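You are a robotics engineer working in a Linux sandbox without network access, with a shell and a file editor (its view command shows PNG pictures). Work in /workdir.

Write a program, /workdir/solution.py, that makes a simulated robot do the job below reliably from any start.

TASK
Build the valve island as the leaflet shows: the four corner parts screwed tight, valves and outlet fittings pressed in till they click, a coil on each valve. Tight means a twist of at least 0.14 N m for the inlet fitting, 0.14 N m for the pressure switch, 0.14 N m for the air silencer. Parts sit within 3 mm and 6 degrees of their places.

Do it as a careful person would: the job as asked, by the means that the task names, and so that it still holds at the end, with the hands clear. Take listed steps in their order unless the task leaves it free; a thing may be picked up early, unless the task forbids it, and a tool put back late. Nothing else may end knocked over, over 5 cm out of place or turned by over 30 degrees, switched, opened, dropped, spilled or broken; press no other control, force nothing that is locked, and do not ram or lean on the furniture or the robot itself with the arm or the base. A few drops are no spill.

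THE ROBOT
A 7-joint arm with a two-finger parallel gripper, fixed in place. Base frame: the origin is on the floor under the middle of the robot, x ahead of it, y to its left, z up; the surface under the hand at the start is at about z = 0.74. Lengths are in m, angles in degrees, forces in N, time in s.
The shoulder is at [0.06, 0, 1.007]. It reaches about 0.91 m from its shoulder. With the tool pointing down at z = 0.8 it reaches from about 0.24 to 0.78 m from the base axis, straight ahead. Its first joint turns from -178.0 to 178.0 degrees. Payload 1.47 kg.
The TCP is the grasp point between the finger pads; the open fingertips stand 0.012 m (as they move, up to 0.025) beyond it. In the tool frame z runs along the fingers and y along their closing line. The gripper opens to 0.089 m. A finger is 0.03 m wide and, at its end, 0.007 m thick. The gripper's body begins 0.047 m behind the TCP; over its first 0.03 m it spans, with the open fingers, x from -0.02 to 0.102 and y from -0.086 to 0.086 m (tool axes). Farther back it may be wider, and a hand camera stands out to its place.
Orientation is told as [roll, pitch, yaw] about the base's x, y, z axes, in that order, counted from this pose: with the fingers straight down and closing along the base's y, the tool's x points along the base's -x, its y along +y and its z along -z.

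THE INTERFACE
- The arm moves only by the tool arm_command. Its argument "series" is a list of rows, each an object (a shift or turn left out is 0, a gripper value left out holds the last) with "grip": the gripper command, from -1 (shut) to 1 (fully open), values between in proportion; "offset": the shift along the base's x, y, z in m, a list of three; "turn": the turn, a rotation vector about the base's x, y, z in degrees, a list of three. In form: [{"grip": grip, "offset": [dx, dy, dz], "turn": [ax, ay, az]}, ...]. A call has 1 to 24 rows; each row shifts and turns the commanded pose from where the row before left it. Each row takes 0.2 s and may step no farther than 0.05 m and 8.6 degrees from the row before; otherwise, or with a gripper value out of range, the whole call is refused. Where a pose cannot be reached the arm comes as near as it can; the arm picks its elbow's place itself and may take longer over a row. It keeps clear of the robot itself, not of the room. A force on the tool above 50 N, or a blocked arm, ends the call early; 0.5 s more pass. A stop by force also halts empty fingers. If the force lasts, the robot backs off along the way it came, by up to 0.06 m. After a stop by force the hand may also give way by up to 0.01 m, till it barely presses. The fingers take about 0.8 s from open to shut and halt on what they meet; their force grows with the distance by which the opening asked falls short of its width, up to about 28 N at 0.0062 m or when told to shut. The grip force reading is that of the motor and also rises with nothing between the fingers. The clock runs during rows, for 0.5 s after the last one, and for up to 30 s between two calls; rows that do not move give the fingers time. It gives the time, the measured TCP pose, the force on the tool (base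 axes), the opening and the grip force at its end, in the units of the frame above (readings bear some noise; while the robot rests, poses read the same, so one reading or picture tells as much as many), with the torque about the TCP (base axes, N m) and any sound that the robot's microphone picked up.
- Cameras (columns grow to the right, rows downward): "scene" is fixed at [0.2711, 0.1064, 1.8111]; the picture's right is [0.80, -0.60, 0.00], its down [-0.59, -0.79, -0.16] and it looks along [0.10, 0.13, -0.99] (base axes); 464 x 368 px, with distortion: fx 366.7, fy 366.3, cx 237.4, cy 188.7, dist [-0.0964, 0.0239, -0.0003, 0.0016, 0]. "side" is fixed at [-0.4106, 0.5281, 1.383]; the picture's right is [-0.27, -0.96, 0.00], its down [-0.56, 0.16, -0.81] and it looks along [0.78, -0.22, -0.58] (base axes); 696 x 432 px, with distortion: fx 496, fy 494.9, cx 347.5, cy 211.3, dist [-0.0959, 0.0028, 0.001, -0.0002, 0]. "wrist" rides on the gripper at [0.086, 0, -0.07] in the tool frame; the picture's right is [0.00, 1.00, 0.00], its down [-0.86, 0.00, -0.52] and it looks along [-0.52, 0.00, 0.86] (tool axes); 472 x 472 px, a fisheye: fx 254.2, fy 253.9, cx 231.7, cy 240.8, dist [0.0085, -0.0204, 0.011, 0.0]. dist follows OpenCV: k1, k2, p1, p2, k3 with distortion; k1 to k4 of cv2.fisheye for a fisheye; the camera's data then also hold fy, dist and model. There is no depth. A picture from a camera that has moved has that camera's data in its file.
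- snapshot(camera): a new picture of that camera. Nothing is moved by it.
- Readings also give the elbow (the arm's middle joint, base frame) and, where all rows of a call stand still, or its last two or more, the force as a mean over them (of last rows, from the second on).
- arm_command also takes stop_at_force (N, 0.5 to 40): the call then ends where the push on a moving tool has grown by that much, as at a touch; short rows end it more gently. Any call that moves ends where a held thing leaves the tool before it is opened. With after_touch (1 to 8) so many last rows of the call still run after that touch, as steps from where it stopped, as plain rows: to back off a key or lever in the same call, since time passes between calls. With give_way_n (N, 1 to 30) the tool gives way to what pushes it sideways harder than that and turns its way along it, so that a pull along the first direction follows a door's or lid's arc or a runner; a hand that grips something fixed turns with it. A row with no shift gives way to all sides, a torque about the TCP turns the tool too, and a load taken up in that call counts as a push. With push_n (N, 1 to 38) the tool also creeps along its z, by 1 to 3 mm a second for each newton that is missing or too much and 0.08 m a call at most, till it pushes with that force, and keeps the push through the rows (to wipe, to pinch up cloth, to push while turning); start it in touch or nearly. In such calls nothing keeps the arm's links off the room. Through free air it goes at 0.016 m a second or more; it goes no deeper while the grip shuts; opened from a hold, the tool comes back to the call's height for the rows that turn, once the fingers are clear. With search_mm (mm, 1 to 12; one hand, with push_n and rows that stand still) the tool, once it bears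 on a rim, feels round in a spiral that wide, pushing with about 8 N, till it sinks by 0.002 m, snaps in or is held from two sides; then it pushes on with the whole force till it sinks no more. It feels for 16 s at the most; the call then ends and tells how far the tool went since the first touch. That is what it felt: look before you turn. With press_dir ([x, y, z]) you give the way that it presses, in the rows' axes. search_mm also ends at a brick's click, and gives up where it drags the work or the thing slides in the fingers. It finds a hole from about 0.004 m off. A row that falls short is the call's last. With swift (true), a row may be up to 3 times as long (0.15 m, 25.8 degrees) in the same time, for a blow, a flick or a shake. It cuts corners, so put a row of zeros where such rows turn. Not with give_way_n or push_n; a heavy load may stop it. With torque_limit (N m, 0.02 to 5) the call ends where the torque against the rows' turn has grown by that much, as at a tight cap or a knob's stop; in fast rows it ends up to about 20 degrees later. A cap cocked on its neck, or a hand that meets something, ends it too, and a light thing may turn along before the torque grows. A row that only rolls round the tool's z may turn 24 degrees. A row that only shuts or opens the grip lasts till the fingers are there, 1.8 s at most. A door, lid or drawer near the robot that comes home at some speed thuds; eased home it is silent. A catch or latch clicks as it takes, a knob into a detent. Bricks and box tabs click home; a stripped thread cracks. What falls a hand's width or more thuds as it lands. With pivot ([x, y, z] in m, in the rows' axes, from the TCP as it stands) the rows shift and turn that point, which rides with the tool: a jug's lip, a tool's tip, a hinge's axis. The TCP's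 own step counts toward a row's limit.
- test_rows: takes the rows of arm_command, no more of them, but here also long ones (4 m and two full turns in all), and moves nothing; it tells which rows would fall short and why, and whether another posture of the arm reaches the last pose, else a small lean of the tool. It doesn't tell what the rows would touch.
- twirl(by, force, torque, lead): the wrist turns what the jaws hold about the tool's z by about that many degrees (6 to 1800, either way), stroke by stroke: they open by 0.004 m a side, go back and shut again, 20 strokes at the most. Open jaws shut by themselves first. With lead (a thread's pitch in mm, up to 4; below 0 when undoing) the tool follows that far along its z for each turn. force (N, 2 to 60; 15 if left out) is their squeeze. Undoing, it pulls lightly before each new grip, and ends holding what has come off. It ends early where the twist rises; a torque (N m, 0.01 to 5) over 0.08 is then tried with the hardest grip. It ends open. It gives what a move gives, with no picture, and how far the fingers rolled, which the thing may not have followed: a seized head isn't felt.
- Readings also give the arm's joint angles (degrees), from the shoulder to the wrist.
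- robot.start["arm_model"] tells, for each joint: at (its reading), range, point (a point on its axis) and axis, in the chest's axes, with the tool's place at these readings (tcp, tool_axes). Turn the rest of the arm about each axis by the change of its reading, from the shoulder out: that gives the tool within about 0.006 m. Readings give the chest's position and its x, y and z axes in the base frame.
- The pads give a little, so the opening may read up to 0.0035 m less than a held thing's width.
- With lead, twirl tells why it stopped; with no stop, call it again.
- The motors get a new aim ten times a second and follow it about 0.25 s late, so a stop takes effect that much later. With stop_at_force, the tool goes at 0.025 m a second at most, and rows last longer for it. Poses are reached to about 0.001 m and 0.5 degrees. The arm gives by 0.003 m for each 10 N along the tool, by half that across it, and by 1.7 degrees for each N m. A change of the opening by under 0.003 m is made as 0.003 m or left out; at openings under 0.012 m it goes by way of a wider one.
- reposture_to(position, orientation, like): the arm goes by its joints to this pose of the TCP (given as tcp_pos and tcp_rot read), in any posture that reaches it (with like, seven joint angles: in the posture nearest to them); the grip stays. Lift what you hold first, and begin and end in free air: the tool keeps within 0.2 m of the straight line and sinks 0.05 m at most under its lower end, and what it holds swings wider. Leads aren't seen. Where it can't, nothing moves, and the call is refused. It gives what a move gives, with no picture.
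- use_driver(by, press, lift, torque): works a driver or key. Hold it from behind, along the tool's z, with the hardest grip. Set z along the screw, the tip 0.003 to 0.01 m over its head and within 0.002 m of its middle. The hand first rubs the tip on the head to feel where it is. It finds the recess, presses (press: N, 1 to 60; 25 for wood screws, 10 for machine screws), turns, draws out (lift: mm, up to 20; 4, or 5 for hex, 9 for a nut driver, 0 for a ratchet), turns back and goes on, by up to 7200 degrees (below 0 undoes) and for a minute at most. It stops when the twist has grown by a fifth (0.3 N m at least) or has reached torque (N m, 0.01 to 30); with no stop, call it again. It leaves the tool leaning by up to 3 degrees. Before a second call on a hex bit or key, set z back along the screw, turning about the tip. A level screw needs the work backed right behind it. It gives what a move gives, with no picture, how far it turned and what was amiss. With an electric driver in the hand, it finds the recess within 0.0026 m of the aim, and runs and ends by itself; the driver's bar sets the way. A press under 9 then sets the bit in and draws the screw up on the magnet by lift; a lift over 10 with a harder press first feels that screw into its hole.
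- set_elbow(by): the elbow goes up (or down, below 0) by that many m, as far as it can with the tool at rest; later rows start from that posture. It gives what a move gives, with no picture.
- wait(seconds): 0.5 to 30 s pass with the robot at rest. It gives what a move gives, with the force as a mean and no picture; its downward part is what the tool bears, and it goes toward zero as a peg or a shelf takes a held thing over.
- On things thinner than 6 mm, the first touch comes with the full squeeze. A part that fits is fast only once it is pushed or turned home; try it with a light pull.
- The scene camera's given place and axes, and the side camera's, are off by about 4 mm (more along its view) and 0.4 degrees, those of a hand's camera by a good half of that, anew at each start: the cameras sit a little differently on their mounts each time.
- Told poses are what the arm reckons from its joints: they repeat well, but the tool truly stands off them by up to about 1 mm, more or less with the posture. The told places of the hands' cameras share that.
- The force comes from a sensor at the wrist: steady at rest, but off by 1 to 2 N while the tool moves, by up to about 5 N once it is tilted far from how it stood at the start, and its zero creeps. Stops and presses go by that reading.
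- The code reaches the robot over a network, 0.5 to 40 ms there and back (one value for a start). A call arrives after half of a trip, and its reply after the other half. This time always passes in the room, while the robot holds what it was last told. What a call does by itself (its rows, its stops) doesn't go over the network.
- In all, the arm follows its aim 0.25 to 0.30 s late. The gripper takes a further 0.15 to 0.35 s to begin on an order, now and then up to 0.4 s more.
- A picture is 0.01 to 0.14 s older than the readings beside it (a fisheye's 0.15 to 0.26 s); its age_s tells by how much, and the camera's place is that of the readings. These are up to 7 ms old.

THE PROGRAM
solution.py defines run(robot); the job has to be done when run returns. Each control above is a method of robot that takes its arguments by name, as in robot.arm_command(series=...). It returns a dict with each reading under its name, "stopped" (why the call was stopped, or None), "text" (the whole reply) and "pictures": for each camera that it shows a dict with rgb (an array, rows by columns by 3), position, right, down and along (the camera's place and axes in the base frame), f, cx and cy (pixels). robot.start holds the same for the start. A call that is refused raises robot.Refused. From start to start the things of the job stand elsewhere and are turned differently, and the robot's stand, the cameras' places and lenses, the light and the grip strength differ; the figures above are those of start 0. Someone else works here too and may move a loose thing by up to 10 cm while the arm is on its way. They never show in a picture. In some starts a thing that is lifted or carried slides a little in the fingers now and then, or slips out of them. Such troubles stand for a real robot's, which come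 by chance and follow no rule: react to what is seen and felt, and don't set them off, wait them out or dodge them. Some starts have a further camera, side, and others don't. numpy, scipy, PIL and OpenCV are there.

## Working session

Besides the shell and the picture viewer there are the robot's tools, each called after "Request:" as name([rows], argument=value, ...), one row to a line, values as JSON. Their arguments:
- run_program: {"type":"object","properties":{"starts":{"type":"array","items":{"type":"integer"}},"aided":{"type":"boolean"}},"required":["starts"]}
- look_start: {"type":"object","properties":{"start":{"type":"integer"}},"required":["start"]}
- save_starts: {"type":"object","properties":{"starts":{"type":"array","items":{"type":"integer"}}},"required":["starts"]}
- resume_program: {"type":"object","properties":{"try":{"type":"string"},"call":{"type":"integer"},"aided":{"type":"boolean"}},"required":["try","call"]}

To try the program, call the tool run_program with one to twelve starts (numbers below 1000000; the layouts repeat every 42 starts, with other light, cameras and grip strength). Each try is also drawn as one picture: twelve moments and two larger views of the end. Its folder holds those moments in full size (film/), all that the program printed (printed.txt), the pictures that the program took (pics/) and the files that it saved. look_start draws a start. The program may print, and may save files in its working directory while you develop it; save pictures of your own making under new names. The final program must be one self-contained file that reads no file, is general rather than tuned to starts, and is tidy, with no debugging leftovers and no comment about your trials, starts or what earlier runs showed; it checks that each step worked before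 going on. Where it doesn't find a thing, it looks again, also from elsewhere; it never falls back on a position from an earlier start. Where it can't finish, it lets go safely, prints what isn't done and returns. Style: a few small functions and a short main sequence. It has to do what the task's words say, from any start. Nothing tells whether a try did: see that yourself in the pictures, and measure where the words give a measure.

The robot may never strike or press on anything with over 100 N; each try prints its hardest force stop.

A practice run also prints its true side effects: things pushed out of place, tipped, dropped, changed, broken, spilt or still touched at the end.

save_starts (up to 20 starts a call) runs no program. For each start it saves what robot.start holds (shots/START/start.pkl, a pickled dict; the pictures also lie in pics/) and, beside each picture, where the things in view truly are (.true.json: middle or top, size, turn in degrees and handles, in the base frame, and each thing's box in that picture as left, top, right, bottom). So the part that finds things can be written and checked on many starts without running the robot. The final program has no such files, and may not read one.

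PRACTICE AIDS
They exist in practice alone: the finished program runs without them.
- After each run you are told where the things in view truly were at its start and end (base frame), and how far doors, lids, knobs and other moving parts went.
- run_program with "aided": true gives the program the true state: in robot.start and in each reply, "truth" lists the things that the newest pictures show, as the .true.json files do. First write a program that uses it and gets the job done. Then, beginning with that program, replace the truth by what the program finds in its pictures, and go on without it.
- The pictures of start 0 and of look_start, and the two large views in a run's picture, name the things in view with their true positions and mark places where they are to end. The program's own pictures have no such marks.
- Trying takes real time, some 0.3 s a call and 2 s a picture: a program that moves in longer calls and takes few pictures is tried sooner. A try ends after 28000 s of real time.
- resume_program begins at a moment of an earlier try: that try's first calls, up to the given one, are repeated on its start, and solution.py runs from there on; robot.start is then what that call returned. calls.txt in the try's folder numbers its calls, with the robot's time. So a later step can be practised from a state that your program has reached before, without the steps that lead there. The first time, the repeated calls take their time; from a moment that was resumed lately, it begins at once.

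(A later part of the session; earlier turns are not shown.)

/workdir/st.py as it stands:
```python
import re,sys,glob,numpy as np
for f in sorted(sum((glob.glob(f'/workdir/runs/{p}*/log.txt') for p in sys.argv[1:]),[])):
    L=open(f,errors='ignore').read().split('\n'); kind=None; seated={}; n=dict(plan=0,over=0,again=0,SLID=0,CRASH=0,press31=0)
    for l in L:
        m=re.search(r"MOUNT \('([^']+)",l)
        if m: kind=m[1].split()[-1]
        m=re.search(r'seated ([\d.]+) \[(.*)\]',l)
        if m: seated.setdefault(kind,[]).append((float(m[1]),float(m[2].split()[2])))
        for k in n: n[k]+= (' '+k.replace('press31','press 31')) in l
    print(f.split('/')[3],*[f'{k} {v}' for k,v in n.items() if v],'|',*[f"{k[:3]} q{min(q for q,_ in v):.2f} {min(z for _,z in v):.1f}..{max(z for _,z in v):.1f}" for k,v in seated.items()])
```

Request:
run_program(starts=[27,28,29,31,32,33,36,38,39,40,41,51])

```text
start 27: the program ran to its end; ended at 1884 s after 840 calls; force stops 0; side effects: none; picture: runs/024_start27/film.png
truly, at the start (base frame, m): valve manifold middle [0.344, 0.343, 0.753], turned -129.0 degrees; solenoid coil middle [0.035, 0.559, 0.767], turned 30.0 degrees; solenoid coil middle [0.139, 0.485, 0.767], turned 47.0 degrees; solenoid coil middle [0.042, 0.452, 0.767], turned -150.0 degrees; solenoid coil middle [0.151, 0.368, 0.751], turned -41.0 degrees; air valve middle [0.108, 0.66, 0.781], turned -50.0 degrees; outlet fitting middle [0.422, 0.153, 0.761], turned -45.0 degrees; outlet fitting middle [0.465, 0.196, 0.761], turned -45.0 degrees; air valve middle [0.184, 0.567, 0.781], turned -50.0 degrees; outlet fitting middle [0.465, 0.111, 0.761], turned -45.0 degrees; outlet fitting middle [0.507, 0.153, 0.761],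 turned -45.0 degrees; air valve middle [0.146, 0.613, 0.781], turned -50.0 degrees; outlet fitting middle [0.507, 0.068, 0.761], turned -45.0 degrees; outlet fitting middle [0.549, 0.111, 0.761], turned -45.0 degrees; air valve middle [0.222, 0.521, 0.781], turned -50.0 degrees; outlet fitting middle [0.465, 0.023, 0.747], turned -147.0 degrees
truly, at the end (base frame, m): valve manifold middle [0.345, 0.336, 0.753], turned -126.0 degrees; solenoid coil middle [0.342, 0.312, 0.812], turned 79.0 degrees; solenoid coil middle [0.392, 0.38, 0.812], turned 30.0 degrees; solenoid coil middle [0.367, 0.346, 0.812], turned 170.0 degrees; solenoid coil middle [0.317, 0.278, 0.812], turned -129.0 degrees; air valve middle [0.332, 0.318, 0.793], turned -126.0 degrees; outlet fitting middle [0.34, 0.417, 0.773], turned 112.0 degrees; outlet fitting middle [0.349, 0.254, 0.773], turned -95.0 degrees; air valve middle [0.357, 0.352, 0.793], turned -126.0 degrees; outlet fitting middle [0.315, 0.383, 0.773], turned 150.0 degrees; outlet fitting middle [0.399, 0.322, 0.773], turned -26.0 degrees; air valve middle [0.382, 0.386, 0.793], turned -126.0 degrees; outlet fitting middle [0.29, 0.349, 0.773], turned 169.0 degrees; outlet fitting middle [0.374, 0.288, 0.773], turned -68.0 degrees; air valve middle [0.308, 0.284, 0.793], turned -126.0 degrees; outlet fitting middle [0.265, 0.315, 0.773], turned 136.0 degrees
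Looking round again: the part slipped out of the jaws.
Looking round again: the manifold is not where it was.
Looking round again: the part slipped out of the jaws.
Looking round again: the part slipped out of the jaws.
The valve island is built.
real 2396 cpu 430

start 28: the program ran to its end; ended at 1598 s after 695 calls; force stops 0; side effects: none; picture: runs/024_start28/film.png
truly, at the start (base frame, m): valve manifold middle [0.459, -0.087, 0.753], turned 114.0 degrees; solenoid coil middle [0.318, 0.192, 0.767], turned 54.0 degrees; solenoid coil middle [0.364, 0.309, 0.767], turned -72.0 degrees; solenoid coil middle [0.328, 0.15, 0.767], turned 154.0 degrees; solenoid coil middle [0.444, 0.272, 0.767], turned -103.0 degrees; air valve middle [0.505, 0.307, 0.781], turned -93.0 degrees; outlet fitting middle [0.357, -0.29, 0.761], turned -90.0 degrees; outlet fitting middle [0.297, -0.39, 0.747], turned 162.0 degrees; air valve middle [0.5, 0.187, 0.781], turned -93.0 degrees; outlet fitting middle [0.357, -0.35, 0.761], turned -90.0 degrees; outlet fitting middle [0.417, -0.35, 0.761], turned -90.0 degrees; air valve middle [0.503, 0.247, 0.781], turned -93.0 degrees; outlet fitting middle [0.295, -0.437, 0.747], turned 79.0 degrees; outlet fitting middle [0.417, -0.41, 0.761], turned -90.0 degrees; air valve middle [0.497, 0.127, 0.781], turned -93.0 degrees; outlet fitting middle [0.357, -0.47, 0.761], turned -90.0 degrees
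truly, at the end (base frame, m): valve manifold middle [0.459, -0.087, 0.753], turned 114.0 degrees; solenoid coil middle [0.423, -0.033, 0.812], turned -51.0 degrees; solenoid coil middle [0.44, -0.072, 0.812], turned 178.0 degrees; solenoid coil middle [0.473, -0.15, 0.812], turned -161.0 degrees; solenoid coil middle [0.456, -0.111, 0.812], turned -85.0 degrees; air valve middle [0.45, -0.067, 0.793], turned 114.0 degrees; outlet fitting middle [0.498, -0.047, 0.773], turned 173.0 degrees; outlet fitting middle [0.386, -0.05, 0.773], turned 62.0 degrees; air valve middle [0.467, -0.106, 0.792], turned 114.0 degrees; outlet fitting middle [0.515, -0.085, 0.773], turned 159.0 degrees; outlet fitting middle [0.436, -0.165, 0.773], turned 9.0 degrees; air valve middle [0.484, -0.144, 0.793], turned 114.0 degrees; outlet fitting middle [0.481, -0.008, 0.773], turned -97.0 degrees; outlet fitting middle [0.419, -0.127, 0.773], turned -5.0 degrees; air valve middle [0.434, -0.029, 0.792], turned 114.0 degrees; outlet fitting middle [0.531, -0.124, 0.773], turned 167.0 degrees
Looking round again: the silencer is not where it was.
Looking round again: the fingers met something beside the part.
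The valve island is built.
real 2127 cpu 320

start 29: the program ran to its end; ended at 1972 s after 886 calls; force stops 0; side effects: none; picture: runs/024_start29/film.png
truly, at the start (base frame, m): valve manifold middle [0.455, 0.341, 0.753], turned -39.0 degrees; solenoid coil middle [0.328, 0.531, 0.767], turned -101.0 degrees; solenoid coil middle [0.234, 0.627, 0.767], turned -56.0 degrees; solenoid coil middle [0.266, 0.589, 0.767], turned -144.0 degrees; solenoid coil middle [0.224, 0.478, 0.767], turned 33.0 degrees; air valve middle [0.245, 0.693, 0.781], turned -44.0 degrees; outlet fitting middle [0.564, 0.153, 0.761], turned -45.0 degrees; outlet fitting middle [0.606, 0.196, 0.761], turned -45.0 degrees; air valve middle [0.332, 0.61, 0.781], turned -44.0 degrees; outlet fitting middle [0.606, 0.111, 0.761], turned -45.0 degrees; outlet fitting middle [0.648, 0.153, 0.761], turned -45.0 degrees; air valve middle [0.288, 0.651, 0.781], turned -44.0 degrees; outlet fitting middle [0.631, -0.003, 0.747], turned 97.0 degrees; outlet fitting middle [0.691, 0.111, 0.761], turned -45.0 degrees; air valve middle [0.457, 0.535, 0.751], turned -136.0 degrees; outlet fitting middle [0.691, 0.026, 0.761], turned -45.0 degrees
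truly, at the end (base frame, m): valve manifold middle [0.455, 0.341, 0.753], turned -39.0 degrees; solenoid coil middle [0.414, 0.39, 0.812], turned -100.0 degrees; solenoid coil middle [0.512, 0.31, 0.812], turned 148.0 degrees; solenoid coil middle [0.446, 0.364, 0.812], turned -161.0 degrees; solenoid coil middle [0.479, 0.337, 0.812], turned 26.0 degrees; air valve middle [0.471, 0.328, 0.793], turned -39.0 degrees; outlet fitting middle [0.406, 0.314, 0.773], turned -109.0 degrees; outlet fitting middle [0.439, 0.421, 0.773], turned 150.0 degrees; air valve middle [0.439, 0.354, 0.793], turned -39.0 degrees; outlet fitting middle [0.373, 0.34, 0.773], turned -120.0 degrees; outlet fitting middle [0.537, 0.342, 0.773], turned -124.0 degrees; air valve middle [0.406, 0.381, 0.793], turned -39.0 degrees; outlet fitting middle [0.471, 0.261, 0.773], turned -114.0 degrees; outlet fitting middle [0.504, 0.368, 0.773], turned 46.0 degrees; air valve middle [0.504, 0.301, 0.793], turned -39.0 degrees; outlet fitting middle [0.439, 0.287, 0.773], turned -70.0 degrees
Looking round again: the part slipped out of the jaws.
Looking round again: the part slipped out of the jaws.
Looking round again: the part slipped out of the jaws.
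Looking round again: the part slipped out of the jaws.
Looking round again: no green valve was found.
The valve island is built.
real 2490 cpu 410

start 31: the program ran to its end; ended at 1574 s after 671 calls; force stops 0; side effects: none; picture: runs/024_start31/film.png
truly, at the start (base frame, m): valve manifold middle [0.348, 0.442, 0.753], turned -41.0 degrees; solenoid coil middle [0.076, 0.485, 0.767], turned -83.0 degrees; solenoid coil middle [0.043, 0.524, 0.767], turned 138.0 degrees; solenoid coil middle [-0.077, 0.59, 0.767], turned 4.0 degrees; solenoid coil middle [0.02, 0.68, 0.767], turned -38.0 degrees; air valve middle [0.065, 0.716, 0.781], turned -45.0 degrees; outlet fitting middle [0.382, 0.167, 0.761], turned -42.0 degrees; outlet fitting middle [0.422, 0.211, 0.761], turned -42.0 degrees; air valve middle [0.15, 0.631, 0.781], turned -45.0 degrees; outlet fitting middle [0.426, 0.127, 0.761], turned -42.0 degrees; outlet fitting middle [0.466, 0.172, 0.761], turned -42.0 degrees; air valve middle [0.129, 0.418, 0.751], turned 41.0 degrees; outlet fitting middle [0.454, 0.018, 0.747], turned 107.0 degrees; outlet fitting middle [0.511, 0.132, 0.761], turned -42.0 degrees; air valve middle [0.192, 0.588, 0.781], turned -45.0 degrees; outlet fitting middle [0.516, 0.047, 0.761], turned -42.0 degrees
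truly, at the end (base frame, m): valve manifold middle [0.348, 0.442, 0.753], turned -41.0 degrees; solenoid coil middle [0.308, 0.493, 0.812], turned 125.0 degrees; solenoid coil middle [0.34, 0.465, 0.812], turned -8.0 degrees; solenoid coil middle [0.404, 0.41, 0.812], turned 71.0 degrees; solenoid coil middle [0.372, 0.438, 0.812], turned 154.0 degrees; air valve middle [0.301, 0.484, 0.793], turned -41.0 degrees; outlet fitting middle [0.298, 0.416, 0.773], turned -50.0 degrees; outlet fitting middle [0.429, 0.44, 0.773], turned 82.0 degrees; air valve middle [0.332, 0.456, 0.793], turned -41.0 degrees; outlet fitting middle [0.266, 0.444, 0.773], turned -52.0 degrees; outlet fitting middle [0.398, 0.467, 0.773], turned 104.0 degrees; air valve middle [0.364, 0.428, 0.793], turned -41.0 degrees; outlet fitting middle [0.361, 0.361, 0.773], turned -31.0 degrees; outlet fitting middle [0.334, 0.522, 0.773], turned -145.0 degrees; air valve middle [0.395, 0.401, 0.793], turned -41.0 degrees; outlet fitting middle [0.33, 0.389, 0.773], turned -2.0 degrees
Looking round again: no free way.
Looking round again: the part slipped out of the jaws.
The valve island is built.
real 2036 cpu 294

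start 32: the program ran to its end; ended at 1820 s after 814 calls; force stops 0; side effects: none; picture: runs/024_start32/film.png
truly, at the start (base frame, m): valve manifold middle [0.467, 0.368, 0.753], turned 22.0 degrees; solenoid coil middle [0.16, 0.543, 0.767], turned 149.0 degrees; solenoid coil middle [0.122, 0.629, 0.767], turned 100.0 degrees; solenoid coil middle [0.255, 0.548, 0.767], turned 148.0 degrees; solenoid coil middle [0.081, 0.592, 0.767], turned -97.0 degrees; air valve middle [0.206, 0.716, 0.781], turned -45.0 degrees; outlet fitting middle [0.529, 0.17, 0.761], turned -46.0 degrees; outlet fitting middle [0.492, 0.112, 0.747], turned -126.0 degrees; air valve middle [0.291, 0.631, 0.781], turned -45.0 degrees; outlet fitting middle [0.571, 0.127, 0.761], turned -46.0 degrees; outlet fitting middle [0.614, 0.168, 0.761], turned -46.0 degrees; air valve middle [0.249, 0.673, 0.781], turned -45.0 degrees; outlet fitting middle [0.612, 0.083, 0.761], turned -46.0 degrees; outlet fitting middle [0.656, 0.125, 0.761], turned -46.0 degrees; air valve middle [0.442, 0.585, 0.751], turned -138.0 degrees; outlet fitting middle [0.653, 0.04, 0.761], turned -46.0 degrees
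truly, at the end (base frame, m): valve manifold middle [0.467, 0.368, 0.753], turned 22.0 degrees; solenoid coil middle [0.481, 0.388, 0.812], turned 130.0 degrees; solenoid coil middle [0.443, 0.372, 0.812], turned 129.0 degrees; solenoid coil middle [0.403, 0.356, 0.812], turned 54.0 degrees; solenoid coil middle [0.521, 0.404, 0.812], turned -8.0 degrees; air valve middle [0.486, 0.377, 0.793], turned 22.0 degrees; outlet fitting middle [0.506, 0.328, 0.773], turned -59.0 degrees; outlet fitting middle [0.505, 0.44, 0.773], turned -60.0 degrees; air valve middle [0.447, 0.361, 0.793], turned 22.0 degrees; outlet fitting middle [0.467, 0.312, 0.773], turned -88.0 degrees; outlet fitting middle [0.467, 0.424, 0.773], turned 144.0 degrees; air valve middle [0.408, 0.345, 0.793], turned 22.0 degrees; outlet fitting middle [0.428, 0.296, 0.773], turned -79.0 degrees; outlet fitting middle [0.389, 0.393, 0.773], turned -179.0 degrees; air valve middle [0.525, 0.393, 0.793], turned 22.0 degrees; outlet fitting middle [0.545, 0.344, 0.773], turned -13.0 degrees
Looking round again: the part slipped out of the jaws.
Looking round again: the part slipped out of the jaws.
Looking round again: the part slipped out of the jaws.
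The valve island is built.
real 2371 cpu 398

start 33: the program ran to its end; ended at 1698 s after 744 calls; force stops 0; side effects: none; picture: runs/024_start33/film.png
truly, at the start (base frame, m): valve manifold middle [0.376, 0.397, 0.753], turned -129.0 degrees; solenoid coil middle [0.101, 0.647, 0.767], turned 84.0 degrees; solenoid coil middle [0.185, 0.569, 0.767], turned 88.0 degrees; solenoid coil middle [0.196, 0.52, 0.767], turned -47.0 degrees; solenoid coil middle [0.119, 0.486, 0.767], turned -88.0 degrees; air valve middle [0.136, 0.716, 0.781], turned -45.0 degrees; outlet fitting middle [0.458, 0.189, 0.761], turned -45.0 degrees; outlet fitting middle [0.5, 0.231, 0.761], turned -45.0 degrees; air valve middle [0.221, 0.631, 0.781], turned -45.0 degrees; outlet fitting middle [0.5, 0.146, 0.761], turned -45.0 degrees; outlet fitting middle [0.542, 0.189, 0.761], turned -45.0 degrees; air valve middle [0.178, 0.673, 0.781], turned -45.0 degrees; outlet fitting middle [0.414, 0.142, 0.747], turned -23.0 degrees; outlet fitting middle [0.482, 0.071, 0.747], turned 46.0 degrees; air valve middle [0.371, 0.586, 0.751], turned 55.0 degrees; outlet fitting middle [0.585, 0.061, 0.761], turned -45.0 degrees
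truly, at the end (base frame, m): valve manifold middle [0.375, 0.397, 0.753], turned -129.0 degrees; solenoid coil middle [0.371, 0.373, 0.812], turned -171.0 degrees; solenoid coil middle [0.424, 0.439, 0.812], turned -54.0 degrees; solenoid coil middle [0.398, 0.406, 0.812], turned 35.0 degrees; solenoid coil middle [0.344, 0.341, 0.812], turned -119.0 degrees; air valve middle [0.361, 0.381, 0.792], turned -129.0 degrees; outlet fitting middle [0.374, 0.479, 0.773], turned -133.0 degrees; outlet fitting middle [0.428, 0.381, 0.773], turned 61.0 degrees; air valve middle [0.388, 0.413, 0.793], turned -129.0 degrees; outlet fitting middle [0.348, 0.446, 0.773], turned -135.0 degrees; outlet fitting middle [0.455, 0.413, 0.773], turned 90.0 degrees; air valve middle [0.415, 0.446, 0.793], turned -129.0 degrees; outlet fitting middle [0.295, 0.381, 0.773], turned -80.0 degrees; outlet fitting middle [0.402, 0.348, 0.773], turned 9.0 degrees; air valve middle [0.335, 0.348, 0.793], turned -129.0 degrees; outlet fitting middle [0.321, 0.414, 0.773], turned -89.0 degrees
The valve island is built.
real 2088 cpu 292

start 36: the program ran to its end; ended at 1551 s after 684 calls; force stops 0; side effects: none; picture: runs/024_start36/film.png
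truly, at the start (base frame, m): valve manifold middle [0.334, 0.422, 0.753], turned 66.0 degrees; solenoid coil middle [0.001, 0.586, 0.767], turned -176.0 degrees; solenoid coil middle [0.194, 0.581, 0.767], turned 113.0 degrees; solenoid coil middle [0.153, 0.467, 0.751], turned 79.0 degrees; solenoid coil middle [0.087, 0.515, 0.767], turned 32.0 degrees; air valve middle [0.103, 0.756, 0.781], turned -43.0 degrees; outlet fitting middle [0.422, 0.224, 0.761], turned -45.0 degrees; outlet fitting middle [0.465, 0.266, 0.761], turned -45.0 degrees; air valve middle [0.191, 0.675, 0.781], turned -43.0 degrees; outlet fitting middle [0.437, 0.116, 0.747], turned -33.0 degrees; outlet fitting middle [0.507, 0.224, 0.761], turned -45.0 degrees; air valve middle [0.147, 0.715, 0.781], turned -43.0 degrees; outlet fitting middle [0.507, 0.139, 0.761], turned -45.0 degrees; outlet fitting middle [0.549, 0.182, 0.761], turned -45.0 degrees; air valve middle [0.235, 0.634, 0.781], turned -43.0 degrees; outlet fitting middle [0.549, 0.097, 0.761], turned -45.0 degrees
truly, at the end (base frame, m): valve manifold middle [0.334, 0.421, 0.753], turned 66.0 degrees; solenoid coil middle [0.331, 0.446, 0.812], turned 19.0 degrees; solenoid coil middle [0.297, 0.368, 0.812], turned 90.0 degrees; solenoid coil middle [0.348, 0.484, 0.812], turned 99.0 degrees; solenoid coil middle [0.315, 0.407, 0.812], turned -65.0 degrees; air valve middle [0.309, 0.364, 0.793], turned 66.0 degrees; outlet fitting middle [0.373, 0.381, 0.773], turned 18.0 degrees; outlet fitting middle [0.295, 0.461, 0.773], turned -162.0 degrees; air valve middle [0.326, 0.402, 0.793], turned 66.0 degrees; outlet fitting middle [0.407, 0.458, 0.773], turned -141.0 degrees; outlet fitting middle [0.278, 0.423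, 0.773], turned -116.0 degrees; air valve middle [0.343, 0.44, 0.793], turned 66.0 degrees; outlet fitting middle [0.356, 0.343, 0.773], turned 15.0 degrees; outlet fitting middle [0.261, 0.385, 0.773], turned -95.0 degrees; air valve middle [0.36, 0.479, 0.793], turned 66.0 degrees; outlet fitting middle [0.39, 0.42, 0.773], turned 74.0 degrees
The valve island is built.
real 1965 cpu 263

start 38: the program ran to its end; ended at 1648 s after 723 calls; force stops 0; side effects: none; picture: runs/024_start38/film.png
truly, at the start (base frame, m): valve manifold middle [0.464, 0.062, 0.753], turned -3.0 degrees; solenoid coil middle [0.318, 0.346, 0.767], turned -55.0 degrees; solenoid coil middle [0.317, 0.39, 0.767], turned -123.0 degrees; solenoid coil middle [0.404, 0.23, 0.767], turned 77.0 degrees; solenoid coil middle [0.313, 0.291, 0.767], turned 56.0 degrees; air valve middle [0.47, 0.393, 0.781], turned -87.0 degrees; outlet fitting middle [0.357, -0.19, 0.761], turned -90.0 degrees; outlet fitting middle [0.417, -0.19, 0.761], turned -90.0 degrees; air valve middle [0.476, 0.273, 0.781], turned -87.0 degrees; outlet fitting middle [0.293, -0.198, 0.747], turned 72.0 degrees; outlet fitting middle [0.474, -0.136, 0.747], turned -47.0 degrees; air valve middle [0.473, 0.333, 0.781], turned -87.0 degrees; outlet fitting middle [0.357, -0.31, 0.761], turned -90.0 degrees; outlet fitting middle [0.417, -0.31, 0.761], turned -90.0 degrees; air valve middle [0.479, 0.213, 0.781], turned -87.0 degrees; outlet fitting middle [0.296, -0.341, 0.747], turned -179.0 degrees
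truly, at the end (base frame, m): valve manifold middle [0.463, 0.061, 0.753], turned -3.0 degrees; solenoid coil middle [0.485, 0.073, 0.812], turned 36.0 degrees; solenoid coil middle [0.527, 0.07, 0.812], turned -138.0 degrees; solenoid coil middle [0.401, 0.077, 0.812], turned -77.0 degrees; solenoid coil middle [0.443, 0.075, 0.812], turned -122.0 degrees; air valve middle [0.484, 0.061, 0.793], turned -3.0 degrees; outlet fitting middle [0.44, 0.01, 0.773], turned -82.0 degrees; outlet fitting middle [0.403, 0.116, 0.773], turned 158.0 degrees; air valve middle [0.443, 0.062, 0.793], turned -3.0 degrees; outlet fitting middle [0.524, 0.006, 0.773], turned 89.0 degrees; outlet fitting middle [0.529, 0.11, 0.773], turned 60.0 degrees; air valve middle [0.401, 0.064, 0.793], turned -3.0 degrees; outlet fitting middle [0.398, 0.012, 0.773], turned -79.0 degrees; outlet fitting middle [0.487, 0.112, 0.773], turned 113.0 degrees; air valve middle [0.526, 0.058, 0.793], turned -3.0 degrees; outlet fitting middle [0.482, 0.008, 0.773], turned 67.0 degrees
Looking round again: the blue fitting was not grasped as planned.
The valve island is built.
real 2020 cpu 270

start 39: the program ran to its end; ended at 2108 s after 887 calls; force stops 0; side effects: none; picture: runs/024_start39/film.png
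truly, at the start (base frame, m): valve manifold middle [0.477, 0.109, 0.753], turned 15.0 degrees; solenoid coil middle [0.417, 0.425, 0.767], turned -67.0 degrees; solenoid coil middle [0.407, 0.361, 0.767], turned -95.0 degrees; solenoid coil middle [0.369, 0.42, 0.767], turned -63.0 degrees; solenoid coil middle [0.387, 0.469, 0.767], turned 62.0 degrees; air valve middle [0.528, 0.471, 0.781], turned -89.0 degrees; outlet fitting middle [0.401, -0.147, 0.761], turned -89.0 degrees; outlet fitting middle [0.461, -0.145, 0.761], turned -89.0 degrees; air valve middle [0.531, 0.351, 0.781], turned -89.0 degrees; outlet fitting middle [0.335, -0.173, 0.747], turned 124.0 degrees; outlet fitting middle [0.462, -0.205, 0.761], turned -89.0 degrees; air valve middle [0.53, 0.411, 0.781], turned -89.0 degrees; outlet fitting middle [0.404, -0.267, 0.761], turned -89.0 degrees; outlet fitting middle [0.341, -0.277, 0.747], turned -71.0 degrees; air valve middle [0.532, 0.291, 0.781], turned -89.0 degrees; outlet fitting middle [0.405, -0.327, 0.761], turned -89.0 degrees
truly, at the end (base frame, m): valve manifold middle [0.476, 0.109, 0.753], turned 15.0 degrees; solenoid coil middle [0.412, 0.105, 0.812], turned 128.0 degrees; solenoid coil middle [0.494, 0.126, 0.812], turned -104.0 degrees; solenoid coil middle [0.535, 0.137, 0.812], turned -43.0 degrees; solenoid coil middle [0.453, 0.115, 0.812], turned -122.0 degrees; air valve middle [0.416, 0.093, 0.793], turned 15.0 degrees; outlet fitting middle [0.429, 0.042, 0.773], turned -108.0 degrees; outlet fitting middle [0.483, 0.165, 0.773], turned 78.0 degrees; air valve middle [0.456, 0.104, 0.793], turned 15.0 degrees; outlet fitting middle [0.551, 0.075, 0.773], turned -80.0 degrees; outlet fitting middle [0.443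, 0.154, 0.773], turned 127.0 degrees; air valve middle [0.497, 0.114, 0.793], turned 15.0 degrees; outlet fitting middle [0.51, 0.064, 0.773], turned -45.0 degrees; outlet fitting middle [0.524, 0.175, 0.773], turned 70.0 degrees; air valve middle [0.537, 0.125, 0.793], turned 15.0 degrees; outlet fitting middle [0.47, 0.053, 0.773], turned -77.0 degrees
Looking round again: the white valve is not where it was.
Looking round again: the white valve is not where it was.
Looking round again: no free way.
Looking round again: the white valve is not where it was.
Looking round again: the white valve is not where it was.
Looking round again: the part slipped out of the jaws.
Looking round again: the part slipped out of the jaws.
The valve island is built.
real 2664 cpu 530

start 40: the program ran to its end; ended at 1528 s after 645 calls; force stops 0; side effects: none; picture: runs/024_start40/film.png
truly, at the start (base frame, m): valve manifold middle [0.433, 0.403, 0.753], turned -135.0 degrees; solenoid coil middle [0.089, 0.571, 0.767], turned -114.0 degrees; solenoid coil middle [0.132, 0.599, 0.767], turned -136.0 degrees; solenoid coil middle [0.262, 0.42, 0.751], turned 62.0 degrees; solenoid coil middle [0.195, 0.483, 0.767], turned 12.0 degrees; air valve middle [0.207, 0.716, 0.781], turned -45.0 degrees; outlet fitting middle [0.515, 0.17, 0.761], turned -45.0 degrees; outlet fitting middle [0.557, 0.212, 0.761], turned -45.0 degrees; air valve middle [0.373, 0.539, 0.756], turned -47.0 degrees; outlet fitting middle [0.557, 0.127, 0.761], turned -45.0 degrees; outlet fitting middle [0.599, 0.169, 0.761], turned -45.0 degrees; air valve middle [0.249, 0.673, 0.781], turned -45.0 degrees; outlet fitting middle [0.599, 0.084, 0.761], turned -45.0 degrees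; outlet fitting middle [0.642, 0.127, 0.761], turned -45.0 degrees; air valve middle [0.434, 0.58, 0.751], turned 38.0 degrees; outlet fitting middle [0.641, 0.042, 0.761], turned -45.0 degrees
truly, at the end (base frame, m): valve manifold middle [0.433, 0.403, 0.753], turned -135.0 degrees; solenoid coil middle [0.397, 0.35, 0.812], turned -151.0 degrees; solenoid coil middle [0.486, 0.439, 0.812], turned 63.0 degrees; solenoid coil middle [0.427, 0.379, 0.812], turned 15.0 degrees; solenoid coil middle [0.457, 0.409, 0.812], turned 85.0 degrees; air valve middle [0.418, 0.388, 0.793], turned -135.0 degrees; outlet fitting middle [0.352, 0.395, 0.773], turned -101.0 degrees; outlet fitting middle [0.455, 0.351, 0.773], turned 43.0 degrees; air valve middle [0.448, 0.417, 0.793], turned -135.0 degrees; outlet fitting middle [0.411, 0.455, 0.773], turned -130.0 degrees; outlet fitting middle [0.425, 0.322, 0.773], turned 12.0 degrees; air valve middle [0.478, 0.447, 0.793], turned -135.0 degrees; outlet fitting middle [0.441, 0.484, 0.773], turned -142.0 degrees; outlet fitting middle [0.485, 0.381, 0.773], turned 63.0 degrees; air valve middle [0.388, 0.358, 0.792], turned -135.0 degrees; outlet fitting middle [0.382, 0.425, 0.773], turned -143.0 degrees
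The valve island is built.
real 1953 cpu 257

start 41: the program ran to its end; ended at 1596 s after 690 calls; force stops 0; side effects: none; picture: runs/024_start41/film.png
truly, at the start (base frame, m): valve manifold middle [0.425, 0.044, 0.753], turned 13.0 degrees; solenoid coil middle [0.447, 0.302, 0.767], turned 10.0 degrees; solenoid coil middle [0.437, 0.215, 0.767], turned -53.0 degrees; solenoid coil middle [0.274, 0.257, 0.751], turned 101.0 degrees; solenoid coil middle [0.433, 0.344, 0.767], turned -41.0 degrees; air valve middle [0.501, 0.405, 0.781], turned -88.0 degrees; outlet fitting middle [0.357, -0.19, 0.761], turned -90.0 degrees; outlet fitting middle [0.417, -0.19, 0.761], turned -90.0 degrees; air valve middle [0.504, 0.285, 0.781], turned -88.0 degrees; outlet fitting middle [0.295, -0.356, 0.747], turned 63.0 degrees; outlet fitting middle [0.417, -0.25, 0.761], turned -90.0 degrees; air valve middle [0.502, 0.345, 0.781], turned -88.0 degrees; outlet fitting middle [0.293, -0.261, 0.747], turned 60.0 degrees; outlet fitting middle [0.417, -0.31, 0.761], turned -90.0 degrees; air valve middle [0.506, 0.225, 0.781], turned -88.0 degrees; outlet fitting middle [0.357, -0.37, 0.761], turned -90.0 degrees
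truly, at the end (base frame, m): valve manifold middle [0.424, 0.044, 0.753], turned 13.0 degrees; solenoid coil middle [0.36, 0.041, 0.812], turned 89.0 degrees; solenoid coil middle [0.442, 0.061, 0.812], turned -63.0 degrees; solenoid coil middle [0.483, 0.07, 0.812], turned 142.0 degrees; solenoid coil middle [0.401, 0.051, 0.812], turned 14.0 degrees; air valve middle [0.444, 0.049, 0.793], turned 13.0 degrees; outlet fitting middle [0.375, -0.021, 0.773], turned 132.0 degrees; outlet fitting middle [0.351, 0.08, 0.773], turned 28.0 degrees; air valve middle [0.404, 0.039, 0.793], turned 13.0 degrees; outlet fitting middle [0.497, 0.008, 0.773], turned -5.0 degrees; outlet fitting middle [0.391, 0.09, 0.773], turned 6.0 degrees; air valve middle [0.363, 0.03, 0.792], turned 13.0 degrees; outlet fitting middle [0.456, -0.002, 0.773], turned 132.0 degrees; outlet fitting middle [0.432, 0.099, 0.773], turned -24.0 degrees; air valve middle [0.485, 0.058, 0.793], turned 13.0 degrees; outlet fitting middle [0.416, -0.012, 0.773], turned 162.0 degrees
Looking round again: the inlet is not where it was.
The valve island is built.
real 1934 cpu 264

start 51: the program ran to its end; ended at 2199 s after 996 calls; force stops 0; side effects: none; picture: runs/024_start51/film.png
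truly, at the start (base frame, m): valve manifold middle [0.458, 0.344, 0.753], turned -45.0 degrees; solenoid coil middle [0.21, 0.357, 0.767], turned -52.0 degrees; solenoid coil middle [0.351, 0.468, 0.751], turned -133.0 degrees; solenoid coil middle [0.078, 0.485, 0.767], turned 158.0 degrees; solenoid coil middle [0.196, 0.413, 0.767], turned -163.0 degrees; air valve middle [0.179, 0.624, 0.781], turned -44.0 degrees; outlet fitting middle [0.528, 0.118, 0.761], turned -45.0 degrees; outlet fitting middle [0.574, 0.239, 0.747], turned 13.0 degrees; air valve middle [0.286, 0.324, 0.751], turned 98.0 degrees; outlet fitting middle [0.571, 0.076, 0.761], turned -45.0 degrees; outlet fitting middle [0.613, 0.118, 0.761], turned -45.0 degrees; air valve middle [0.439, 0.523, 0.751], turned -122.0 degrees; outlet fitting middle [0.52, 0.035, 0.747], turned -71.0 degrees; outlet fitting middle [0.656, 0.076, 0.761], turned -45.0 degrees; air valve middle [0.309, 0.499, 0.781], turned -44.0 degrees; outlet fitting middle [0.655, -0.009, 0.761], turned -45.0 degrees
truly, at the end (base frame, m): valve manifold middle [0.457, 0.344, 0.753], turned -45.0 degrees; solenoid coil middle [0.482, 0.338, 0.812], turned -1.0 degrees; solenoid coil middle [0.511, 0.308, 0.812], turned 120.0 degrees; solenoid coil middle [0.452, 0.368, 0.812], turned -67.0 degrees; solenoid coil middle [0.421, 0.398, 0.812], turned 3.0 degrees; air valve middle [0.413, 0.389, 0.793], turned -45.0 degrees; outlet fitting middle [0.436, 0.293, 0.773], turned 147.0 degrees; outlet fitting middle [0.509, 0.366, 0.773], turned 15.0 degrees; air valve middle [0.443, 0.359, 0.793], turned -45.0 degrees; outlet fitting middle [0.376, 0.352, 0.773], turned -92.0 degrees; outlet fitting middle [0.479,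 0.396, 0.773], turned 164.0 degrees; air valve middle [0.473, 0.33, 0.793], turned -45.0 degrees; outlet fitting middle [0.465, 0.263, 0.773], turned 108.0 degrees; outlet fitting middle [0.45, 0.426, 0.773], turned -174.0 degrees; air valve middle [0.502, 0.3, 0.793], turned -45.0 degrees; outlet fitting middle [0.406, 0.322, 0.773], turned 86.0 degrees
Looking round again: the part slipped out of the jaws.
Looking round again: the part slipped out of the jaws.
Looking round again: the part slipped out of the jaws.
The valve island is built.
real 2559 cpu 447
```

```bash
cd /workdir; python3 st.py 024 | cut -c1-200; t(){ echo "== $1"; grep -a -B$3 -A$4 "TROUBLE $2" runs/024_start$1/log.txt | grep -a -v -E "options|elbow|held off" | sed 's/  */ /g; s/np.float64//g' | cut -c1-${5:-190}; }; t 27 "the manifold" 12 12; t 28 "the fingers" 5 8; t 31 "no free" 5 6;
```

```text
024_start27 plan 34 over 22 again 3 | sil q0.61 -1.8..-1.4 inl q0.70 0.3..0.3 swi q0.67 -1.7..-1.7 fit q0.47 -1.0..0.8 val q0.51 -1.1..-0.0 coi q0.52 -1.2..0.8
024_start28 plan 29 over 20 | sil q0.57 -0.9..-0.8 inl q0.74 -1.3..-1.3 swi q0.71 0.0..0.0 fit q0.55 -1.2..-0.7 val q0.54 -0.0..0.6 coi q0.51 -1.1..0.3
024_start29 plan 34 over 20 | sil q0.48 -1.4..-0.5 inl q0.80 -1.1..-1.1 swi q0.74 -1.6..-1.6 fit q0.47 -1.2..2.2 val q0.55 -1.1..-0.6 coi q0.52 -0.4..0.7
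024_start31 plan 29 over 20 SLID 1 | sil q0.55 -1.1..-0.6 inl q0.77 -0.8..-0.8 swi q0.73 -1.4..-1.4 fit q0.53 -0.8..2.0 val q0.57 -1.0..-0.5 coi q0.59 0.2..0.9
024_start32 plan 35 over 20 SLID 1 | sil q0.56 -1.3..-1.2 inl q0.89 -0.6..-0.6 swi q0.63 -0.4..-0.4 fit q0.61 -0.8..-0.5 val q0.60 -0.9..-0.2 coi q0.54 -1.3..0.7
024_start33 plan 36 over 20 SLID 2 | sil q0.55 -1.2..-0.8 inl q0.74 -1.1..-1.1 swi q0.69 -0.2..-0.2 fit q0.61 -0.9..1.9 val q0.64 -1.0..0.0 coi q0.53 -1.5..-0.1
024_start36 plan 31 over 20 | sil q0.54 -1.1..-1.1 inl q0.90 -0.9..-0.9 swi q0.67 -0.9..-0.9 fit q0.59 -0.9..1.8 val q0.64 -0.9..0.8 coi q0.62 -0.7..0.9
024_start38 plan 33 over 20 | sil q0.54 -1.3..-1.0 inl q0.82 -0.7..-0.7 swi q0.71 -0.9..-0.9 fit q0.58 -1.0..1.8 val q0.62 -0.9..-0.5 coi q0.56 -0.7..0.7
024_start39 plan 47 over 20 SLID 1 | sil q0.53 -1.1..1.3 inl q0.85 -0.8..-0.8 swi q0.67 -0.2..-0.2 fit q0.63 -0.9..2.0 val q0.61 -0.8..-0.4 coi q0.60 -0.8..0.9
024_start40 plan 28 over 20 | sil q0.62 -1.3..-1.2 inl q0.70 -0.8..-0.8 swi q0.73 -0.4..-0.4 fit q0.57 -1.0..1.9 val q0.61 -0.7..0.5 coi q0.52 -1.6..-0.2
024_start41 plan 30 over 20 | sil q0.50 -1.3..-0.9 inl q0.85 -1.3..-1.3 swi q0.64 -2.2..-2.2 fit q0.50 -1.0..-0.6 val q0.57 -0.6..-0.0 coi q0.52 -1.4..0.9
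024_start51 plan 46 over 20 SLID 2 | sil q0.43 -1.0..0.6 inl q0.85 -0.9..-0.9 swi q0.72 -1.2..-1.2 fit q0.40 -0.9..1.8 val q0.57 -1.2..-0.8 coi q0.57 0.5..0.7
== 27
[234 663] again h 7.85 off [ 0.29 -0.34] F [-0.4 -1.2 -8.1] 
[236 664] manifold 0.95 [ 0.14 -0.14 0.04] yaw 0.03
[236 664] in hand 0.57 0.57 first [-0.1 0. 1.5] slid [-0. 0. 1.] 0.9
[237 666] over (0, 0) h 11.82 off [-0.23 -0.01] F [-0.2 -0.4 0.6] 
[238 670] pushed h 7.72 off [ 0.85 -0.29] F [ 0.7 -0.6 -4.8] 
[239 674] again h 7.42 off [ 1.02 -0.11] F [-1.1 -0. -8.1] 
[241 675] manifold 0.95 [-1.15 -1.6 -0.19] yaw 0.35
[241 675] in hand 0.57 0.58 first [-0.1 0. 1.5] slid [-0. -0. -0.9] 0.4
[242 676] over (-1.8, 0) h 7.41 off [-3.36 0.44] F [ 4.3 0.5 12.1] 
[243 680] pushed h 7.32 off [-4.4 0.52] F [ 0.1 -1.4 -5.1] 
[244 684] again h 7.02 off [-3.02 0.25] F [ 0.5 -0.6 -7.8] 
[246 685] manifold 0.08 [-0.68 -1.16 -0.12] yaw 0.21
[246 685] TROUBLE the manifold is not where it was
[249 691] in hand 0.57 0.42 first [-0.1 0. 1.5] slid [-0.1 -0.1 -0.3] -3.0
[251 695] set down [-0.1 0.3 1.9] F [-0.4 0.1 0.1]
[282 741] survey 17 of 17 coil [151, 368, 751] 0.00 q0.54 e0.86; coil [35, 559, 767] 1.00 q0.38 e0.76; blue fitting [465, 25, 747] 0.00 q0.57 e0.77; coil [41, 452, 767] 1.00 q0.41 e0.69
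[282 741] MOUNT ('switch', 113, -40, -9)
[282 741] plan switch [553. 236. 786.] up 1.0 cost 0.0 True 36 [ 26. 547. 809. 304. -0. 0.] -> []
[286 777] merits [1.6 1.59] [(0.77), (0.77)]
[286 777] seen switch [552.7 236.4 756.1] up 1.0 moved 0.4
[290 785] grip 24.8 for 23.7 short 0 F [-0.48 0.06 0.45]
[296 793] manifold 0.94 [-0.11 0.16 -0.26] yaw 0.03
== 28
[286 829] seated 0.63 [-0.02 -0.02 -0.85]
[286 829] MOUNT ('orange fitting', 63, 52, -9)
[286 829] plan orange fitting [ 296. -391. 747.] up -0.0 cost 1.26 False 38 [-60. 452. 767. 60. 0. 0.] -> [-38. 525. 783. 198. -0. 0.]
[291 844] merits [0.99 1.11] [(0.5), (0.53)]
[291 844] seen orange fitting [ 300.9 -376. 747. ] up 0.0 moved 3.1
[293 848] TROUBLE the fingers met something beside the part
[320 886] survey 13 of 13 coil [318, 192, 767] 1.00 q0.41 e0.71; blue fitting [295, -438, 747] -0.00 q0.63 e0.79; orange fitting [296, -392, 747] -0.00 q0.50 e0.72
[320 886] MOUNT ('orange fitting', 63, 52, -9)
[320 886] plan orange fitting [ 296. -392. 747.] up -0.0 cost 1.26 False 38 [-60. 453. 766. 240. 0. 0.] -> [-39. 520. 783. 299. 0. -0.]
[324 920] merits [1.07 1.04] [(0.38), (0.37)]
[324 920] seen orange fitting [ 300.6 -376.2 747.1] up 0.0 moved 2.3
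[328 928] grip 30.5 for 31.6 short 0 F [ 0.37 -0.24 -0.95]
== 31
[276 811] press 24 h -1.10 off [-0.4 0.03] F [ -1.1 0.4 -19.5] : snap
[281 819] manifold 0.85 [-0.06 -0.03 -0.06] yaw -0.04
[281 819] seated 0.57 [-0.27 -0.09 -0.82]
[281 819] MOUNT ('white valve', -21, 0, -9)
[281 819] plan white valve [-211. 624. 767.] up -0.0 cost 1.93 True 34 [113. 680. 779. 12. -0. -25.] -> [ 85. 560. 783. 85. 0. 65.]
[283 826] TROUBLE no free way
[310 868] survey 11 of 11 green valve [123, 413, 751] -0.00 q0.58 e0.60; coil [-76, 591, 767] 1.00 q0.38 e0.77; blue fitting [455, 17, 747] -0.00 q0.56 e0.78
[310 868] MOUNT ('white valve', -21, 0, -9)
[310 868] plan white valve [150. 631. 773.] up 1.0 cost 0.0 True 34 [ 82. 637. 798. 143. -0. 0.] -> []
[314 903] merits [0.85 0.89] [(0.39), (0.51)]
[314 903] seen white valve [150. 631.1 747. ] up 1.0 moved 0.4
```

```bash
cd /workdir; t(){ echo "== $1"; grep -a -B$3 -A$4 "TROUBLE $2" runs/024_start$1/log.txt | grep -a -v -E "options|elbow|held off" | sed 's/  */ /g; s/np.float64//g' | cut -c1-${5:-190}; }; t 29 "no green" 9 8 260; t 39 "\(the white\|no free\)" 5 6 230
```

```text
== 29
[535 1323] seen green valve [161.6 557.9 756. ] up 1.0 moved 0.9
[539 1331] grip 22.0 for 22.0 short 0 F [0.77 0.45 0.8 ]
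[541 1333] TROUBLE the part slipped out of the jaws
[544 1336] in hand 0.42 0.24 first [0. 0.3 0.6] slid [ 0. -0. 9.5] 0.8
[545 1337] set down [ 0.4 -0. 21.3] F [0.6 0.5 0.6]
[575 1382] survey 9 of 10 red valve [466, 541, 751] -0.00 q0.78 e0.74; blue fitting [631, -6, 747] -0.00 q0.61 e0.79
[575 1382] MOUNT ('green valve', 21, 0, -9)
[575 1382] TROUBLE no green valve was found
[602 1440] survey 10 of 10 red valve [465, 542, 751] -0.00 q0.80 e0.61; blue fitting [632, -5, 747] -0.00 q0.67 e0.80
[602 1440] MOUNT ('green valve', 21, 0, -9)
[602 1440] plan green valve [162. 552. 782.] up 1.0 cost 0.0 True 34 [ 80. 561. 807. 192. -0. -0.] -> []
[606 1462] merits [1.42 1.43] [(0.8), (0.8)]
[606 1462] seen green valve [162.4 551.3 756. ] up 1.0 moved 1.0
[610 1470] grip 22.0 for 22.0 short 0 F [0.94 0.33 0.55]
== 39
[300 850] plan white valve [531. 351. 773.] up 1.0 cost 0.0 True 34 [ 37. 587. 798. 144. -0. -0.] -> []
[304 857] merits [0.72 1.18] [(0.22), (0.55)]
[304 857] seen white valve [306.2 174. 751. ] up -0.0 moved 356.9
[304 857] plan white valve [280. 174. 751.] up -0.0 cost 2.51 True 66 [ 39. 279. 768. 322. 0. -35.] -> [-18. 519. 784. 98. 0. 55.]
[308 873] merits [-0.51] [(-0.63)]
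[308 873] TROUBLE the white valve is not where it was
[336 921] survey 11 of 11 blue fitting [335, -173, 747] -0.00 q0.55 e0.87
[336 921] MOUNT ('white valve', -21, 0, -9)
[336 921] plan white valve [532. 351. 773.] up 1.0 cost 0.0 True 34 [ 37. 588. 798. 145. -0. 0.] -> []
[340 956] merits [1.05 1.49] [(0.44), (0.61)]
[340 956] seen white valve [306.1 173.3 751. ] up -0.0 moved 357.4
--
[395 1110] merits [-0.46 0.99] [(-0.5), (0.56)]
[395 1110] seen white valve [306.5 193.2 751. ] up 0.0 moved 368.3
[395 1110] plan white valve [280. 194. 751.] up 0.0 cost 2.13 True 66 [ 41. 292. 768. 318. -0. -35.] -> [-18. 519. 784. 98. 0. 55.]
[401 1126] merits [-0.52] [(-0.62)]
[401 1126] TROUBLE the white valve is not where it was
[429 1172] survey 11 of 11 white valve [285, 598, 767] 0.00 q0.70 e0.36; blue fitting [335, -174, 747] -0.00 q0.63 e0.90
[429 1172] MOUNT ('white valve', -21, 0, -9)
[429 1172] plan white valve [285. 598. 767.] up 0.0 cost 2.14 False 62 [ 69. 631. 791. 34. 0. -40.] -> [ 38. 509. 807. 85. -0. -40.]
[431 1207] TROUBLE no free way
[460 1248] survey 11 of 11 blue fitting [335, -174, 747] -0.00 q0.63 e0.86
[460 1248] MOUNT ('white valve', -21, 0, -9)
[460 1248] plan white valve [532. 352. 773.] up 1.0 cost 0.0 True 34 [ 37. 588. 798. 144. -0. 0.] -> []
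[464 1283] merits [1.04 1.27] [(0.43), (0.65)]
[464 1283] seen white valve [306.8 174.4 751. ] up 0.0 moved 356.0
[464 1283] plan white valve [281. 175. 751.] up 0.0 cost 2.43 True 66 [ 39. 280. 768. 321. -0. -35.] -> [-18. 520. 784. 98. 0. 55.]
[468 1298] merits [-0.52] [(-0.62)]
[468 1298] TROUBLE the white valve is not where it was
[496 1346] survey 11 of 11 blue fitting [335, -173, 747] -0.00 q0.60 e0.91
[496 1346] MOUNT ('white valve', -21, 0, -9)
[496 1346] plan white valve [532. 351. 773.] up 1.0 cost 0.0 True 34 [ 37. 588. 798. 145. -0. -0.] -> []
[500 1381] merits [0.97 1.46] [(0.45), (0.62)]
[500 1381] seen white valve [306.3 174.3 751. ] up 0.0 moved 357.1
[500 1381] plan white valve [280. 174. 751.] up 0.0 cost 2.52 True 66 [ 39. 279. 768. 322. -0. -35.] -> [-18. 519. 784. 98. 0. 55.]
[504 1394] merits [-0.48] [(-0.63)]
[504 1394] TROUBLE the white valve is not where it was
[532 1438] survey 11 of 11 blue fitting [335, -174, 747] -0.00 q0.61 e0.85
[532 1438] MOUNT ('white valve', -21, 0, -9)
[532 1438] plan white valve [531. 351. 773.] up 1.0 cost 0.0 True 34 [ 37. 588. 798. 144. -0. -0.] -> []
[536 1466] merits [0.91 0.92] [(0.43), (0.42)]
[536 1466] seen white valve [531.1 351.4 747. ] up 1.0 moved 0.4
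```

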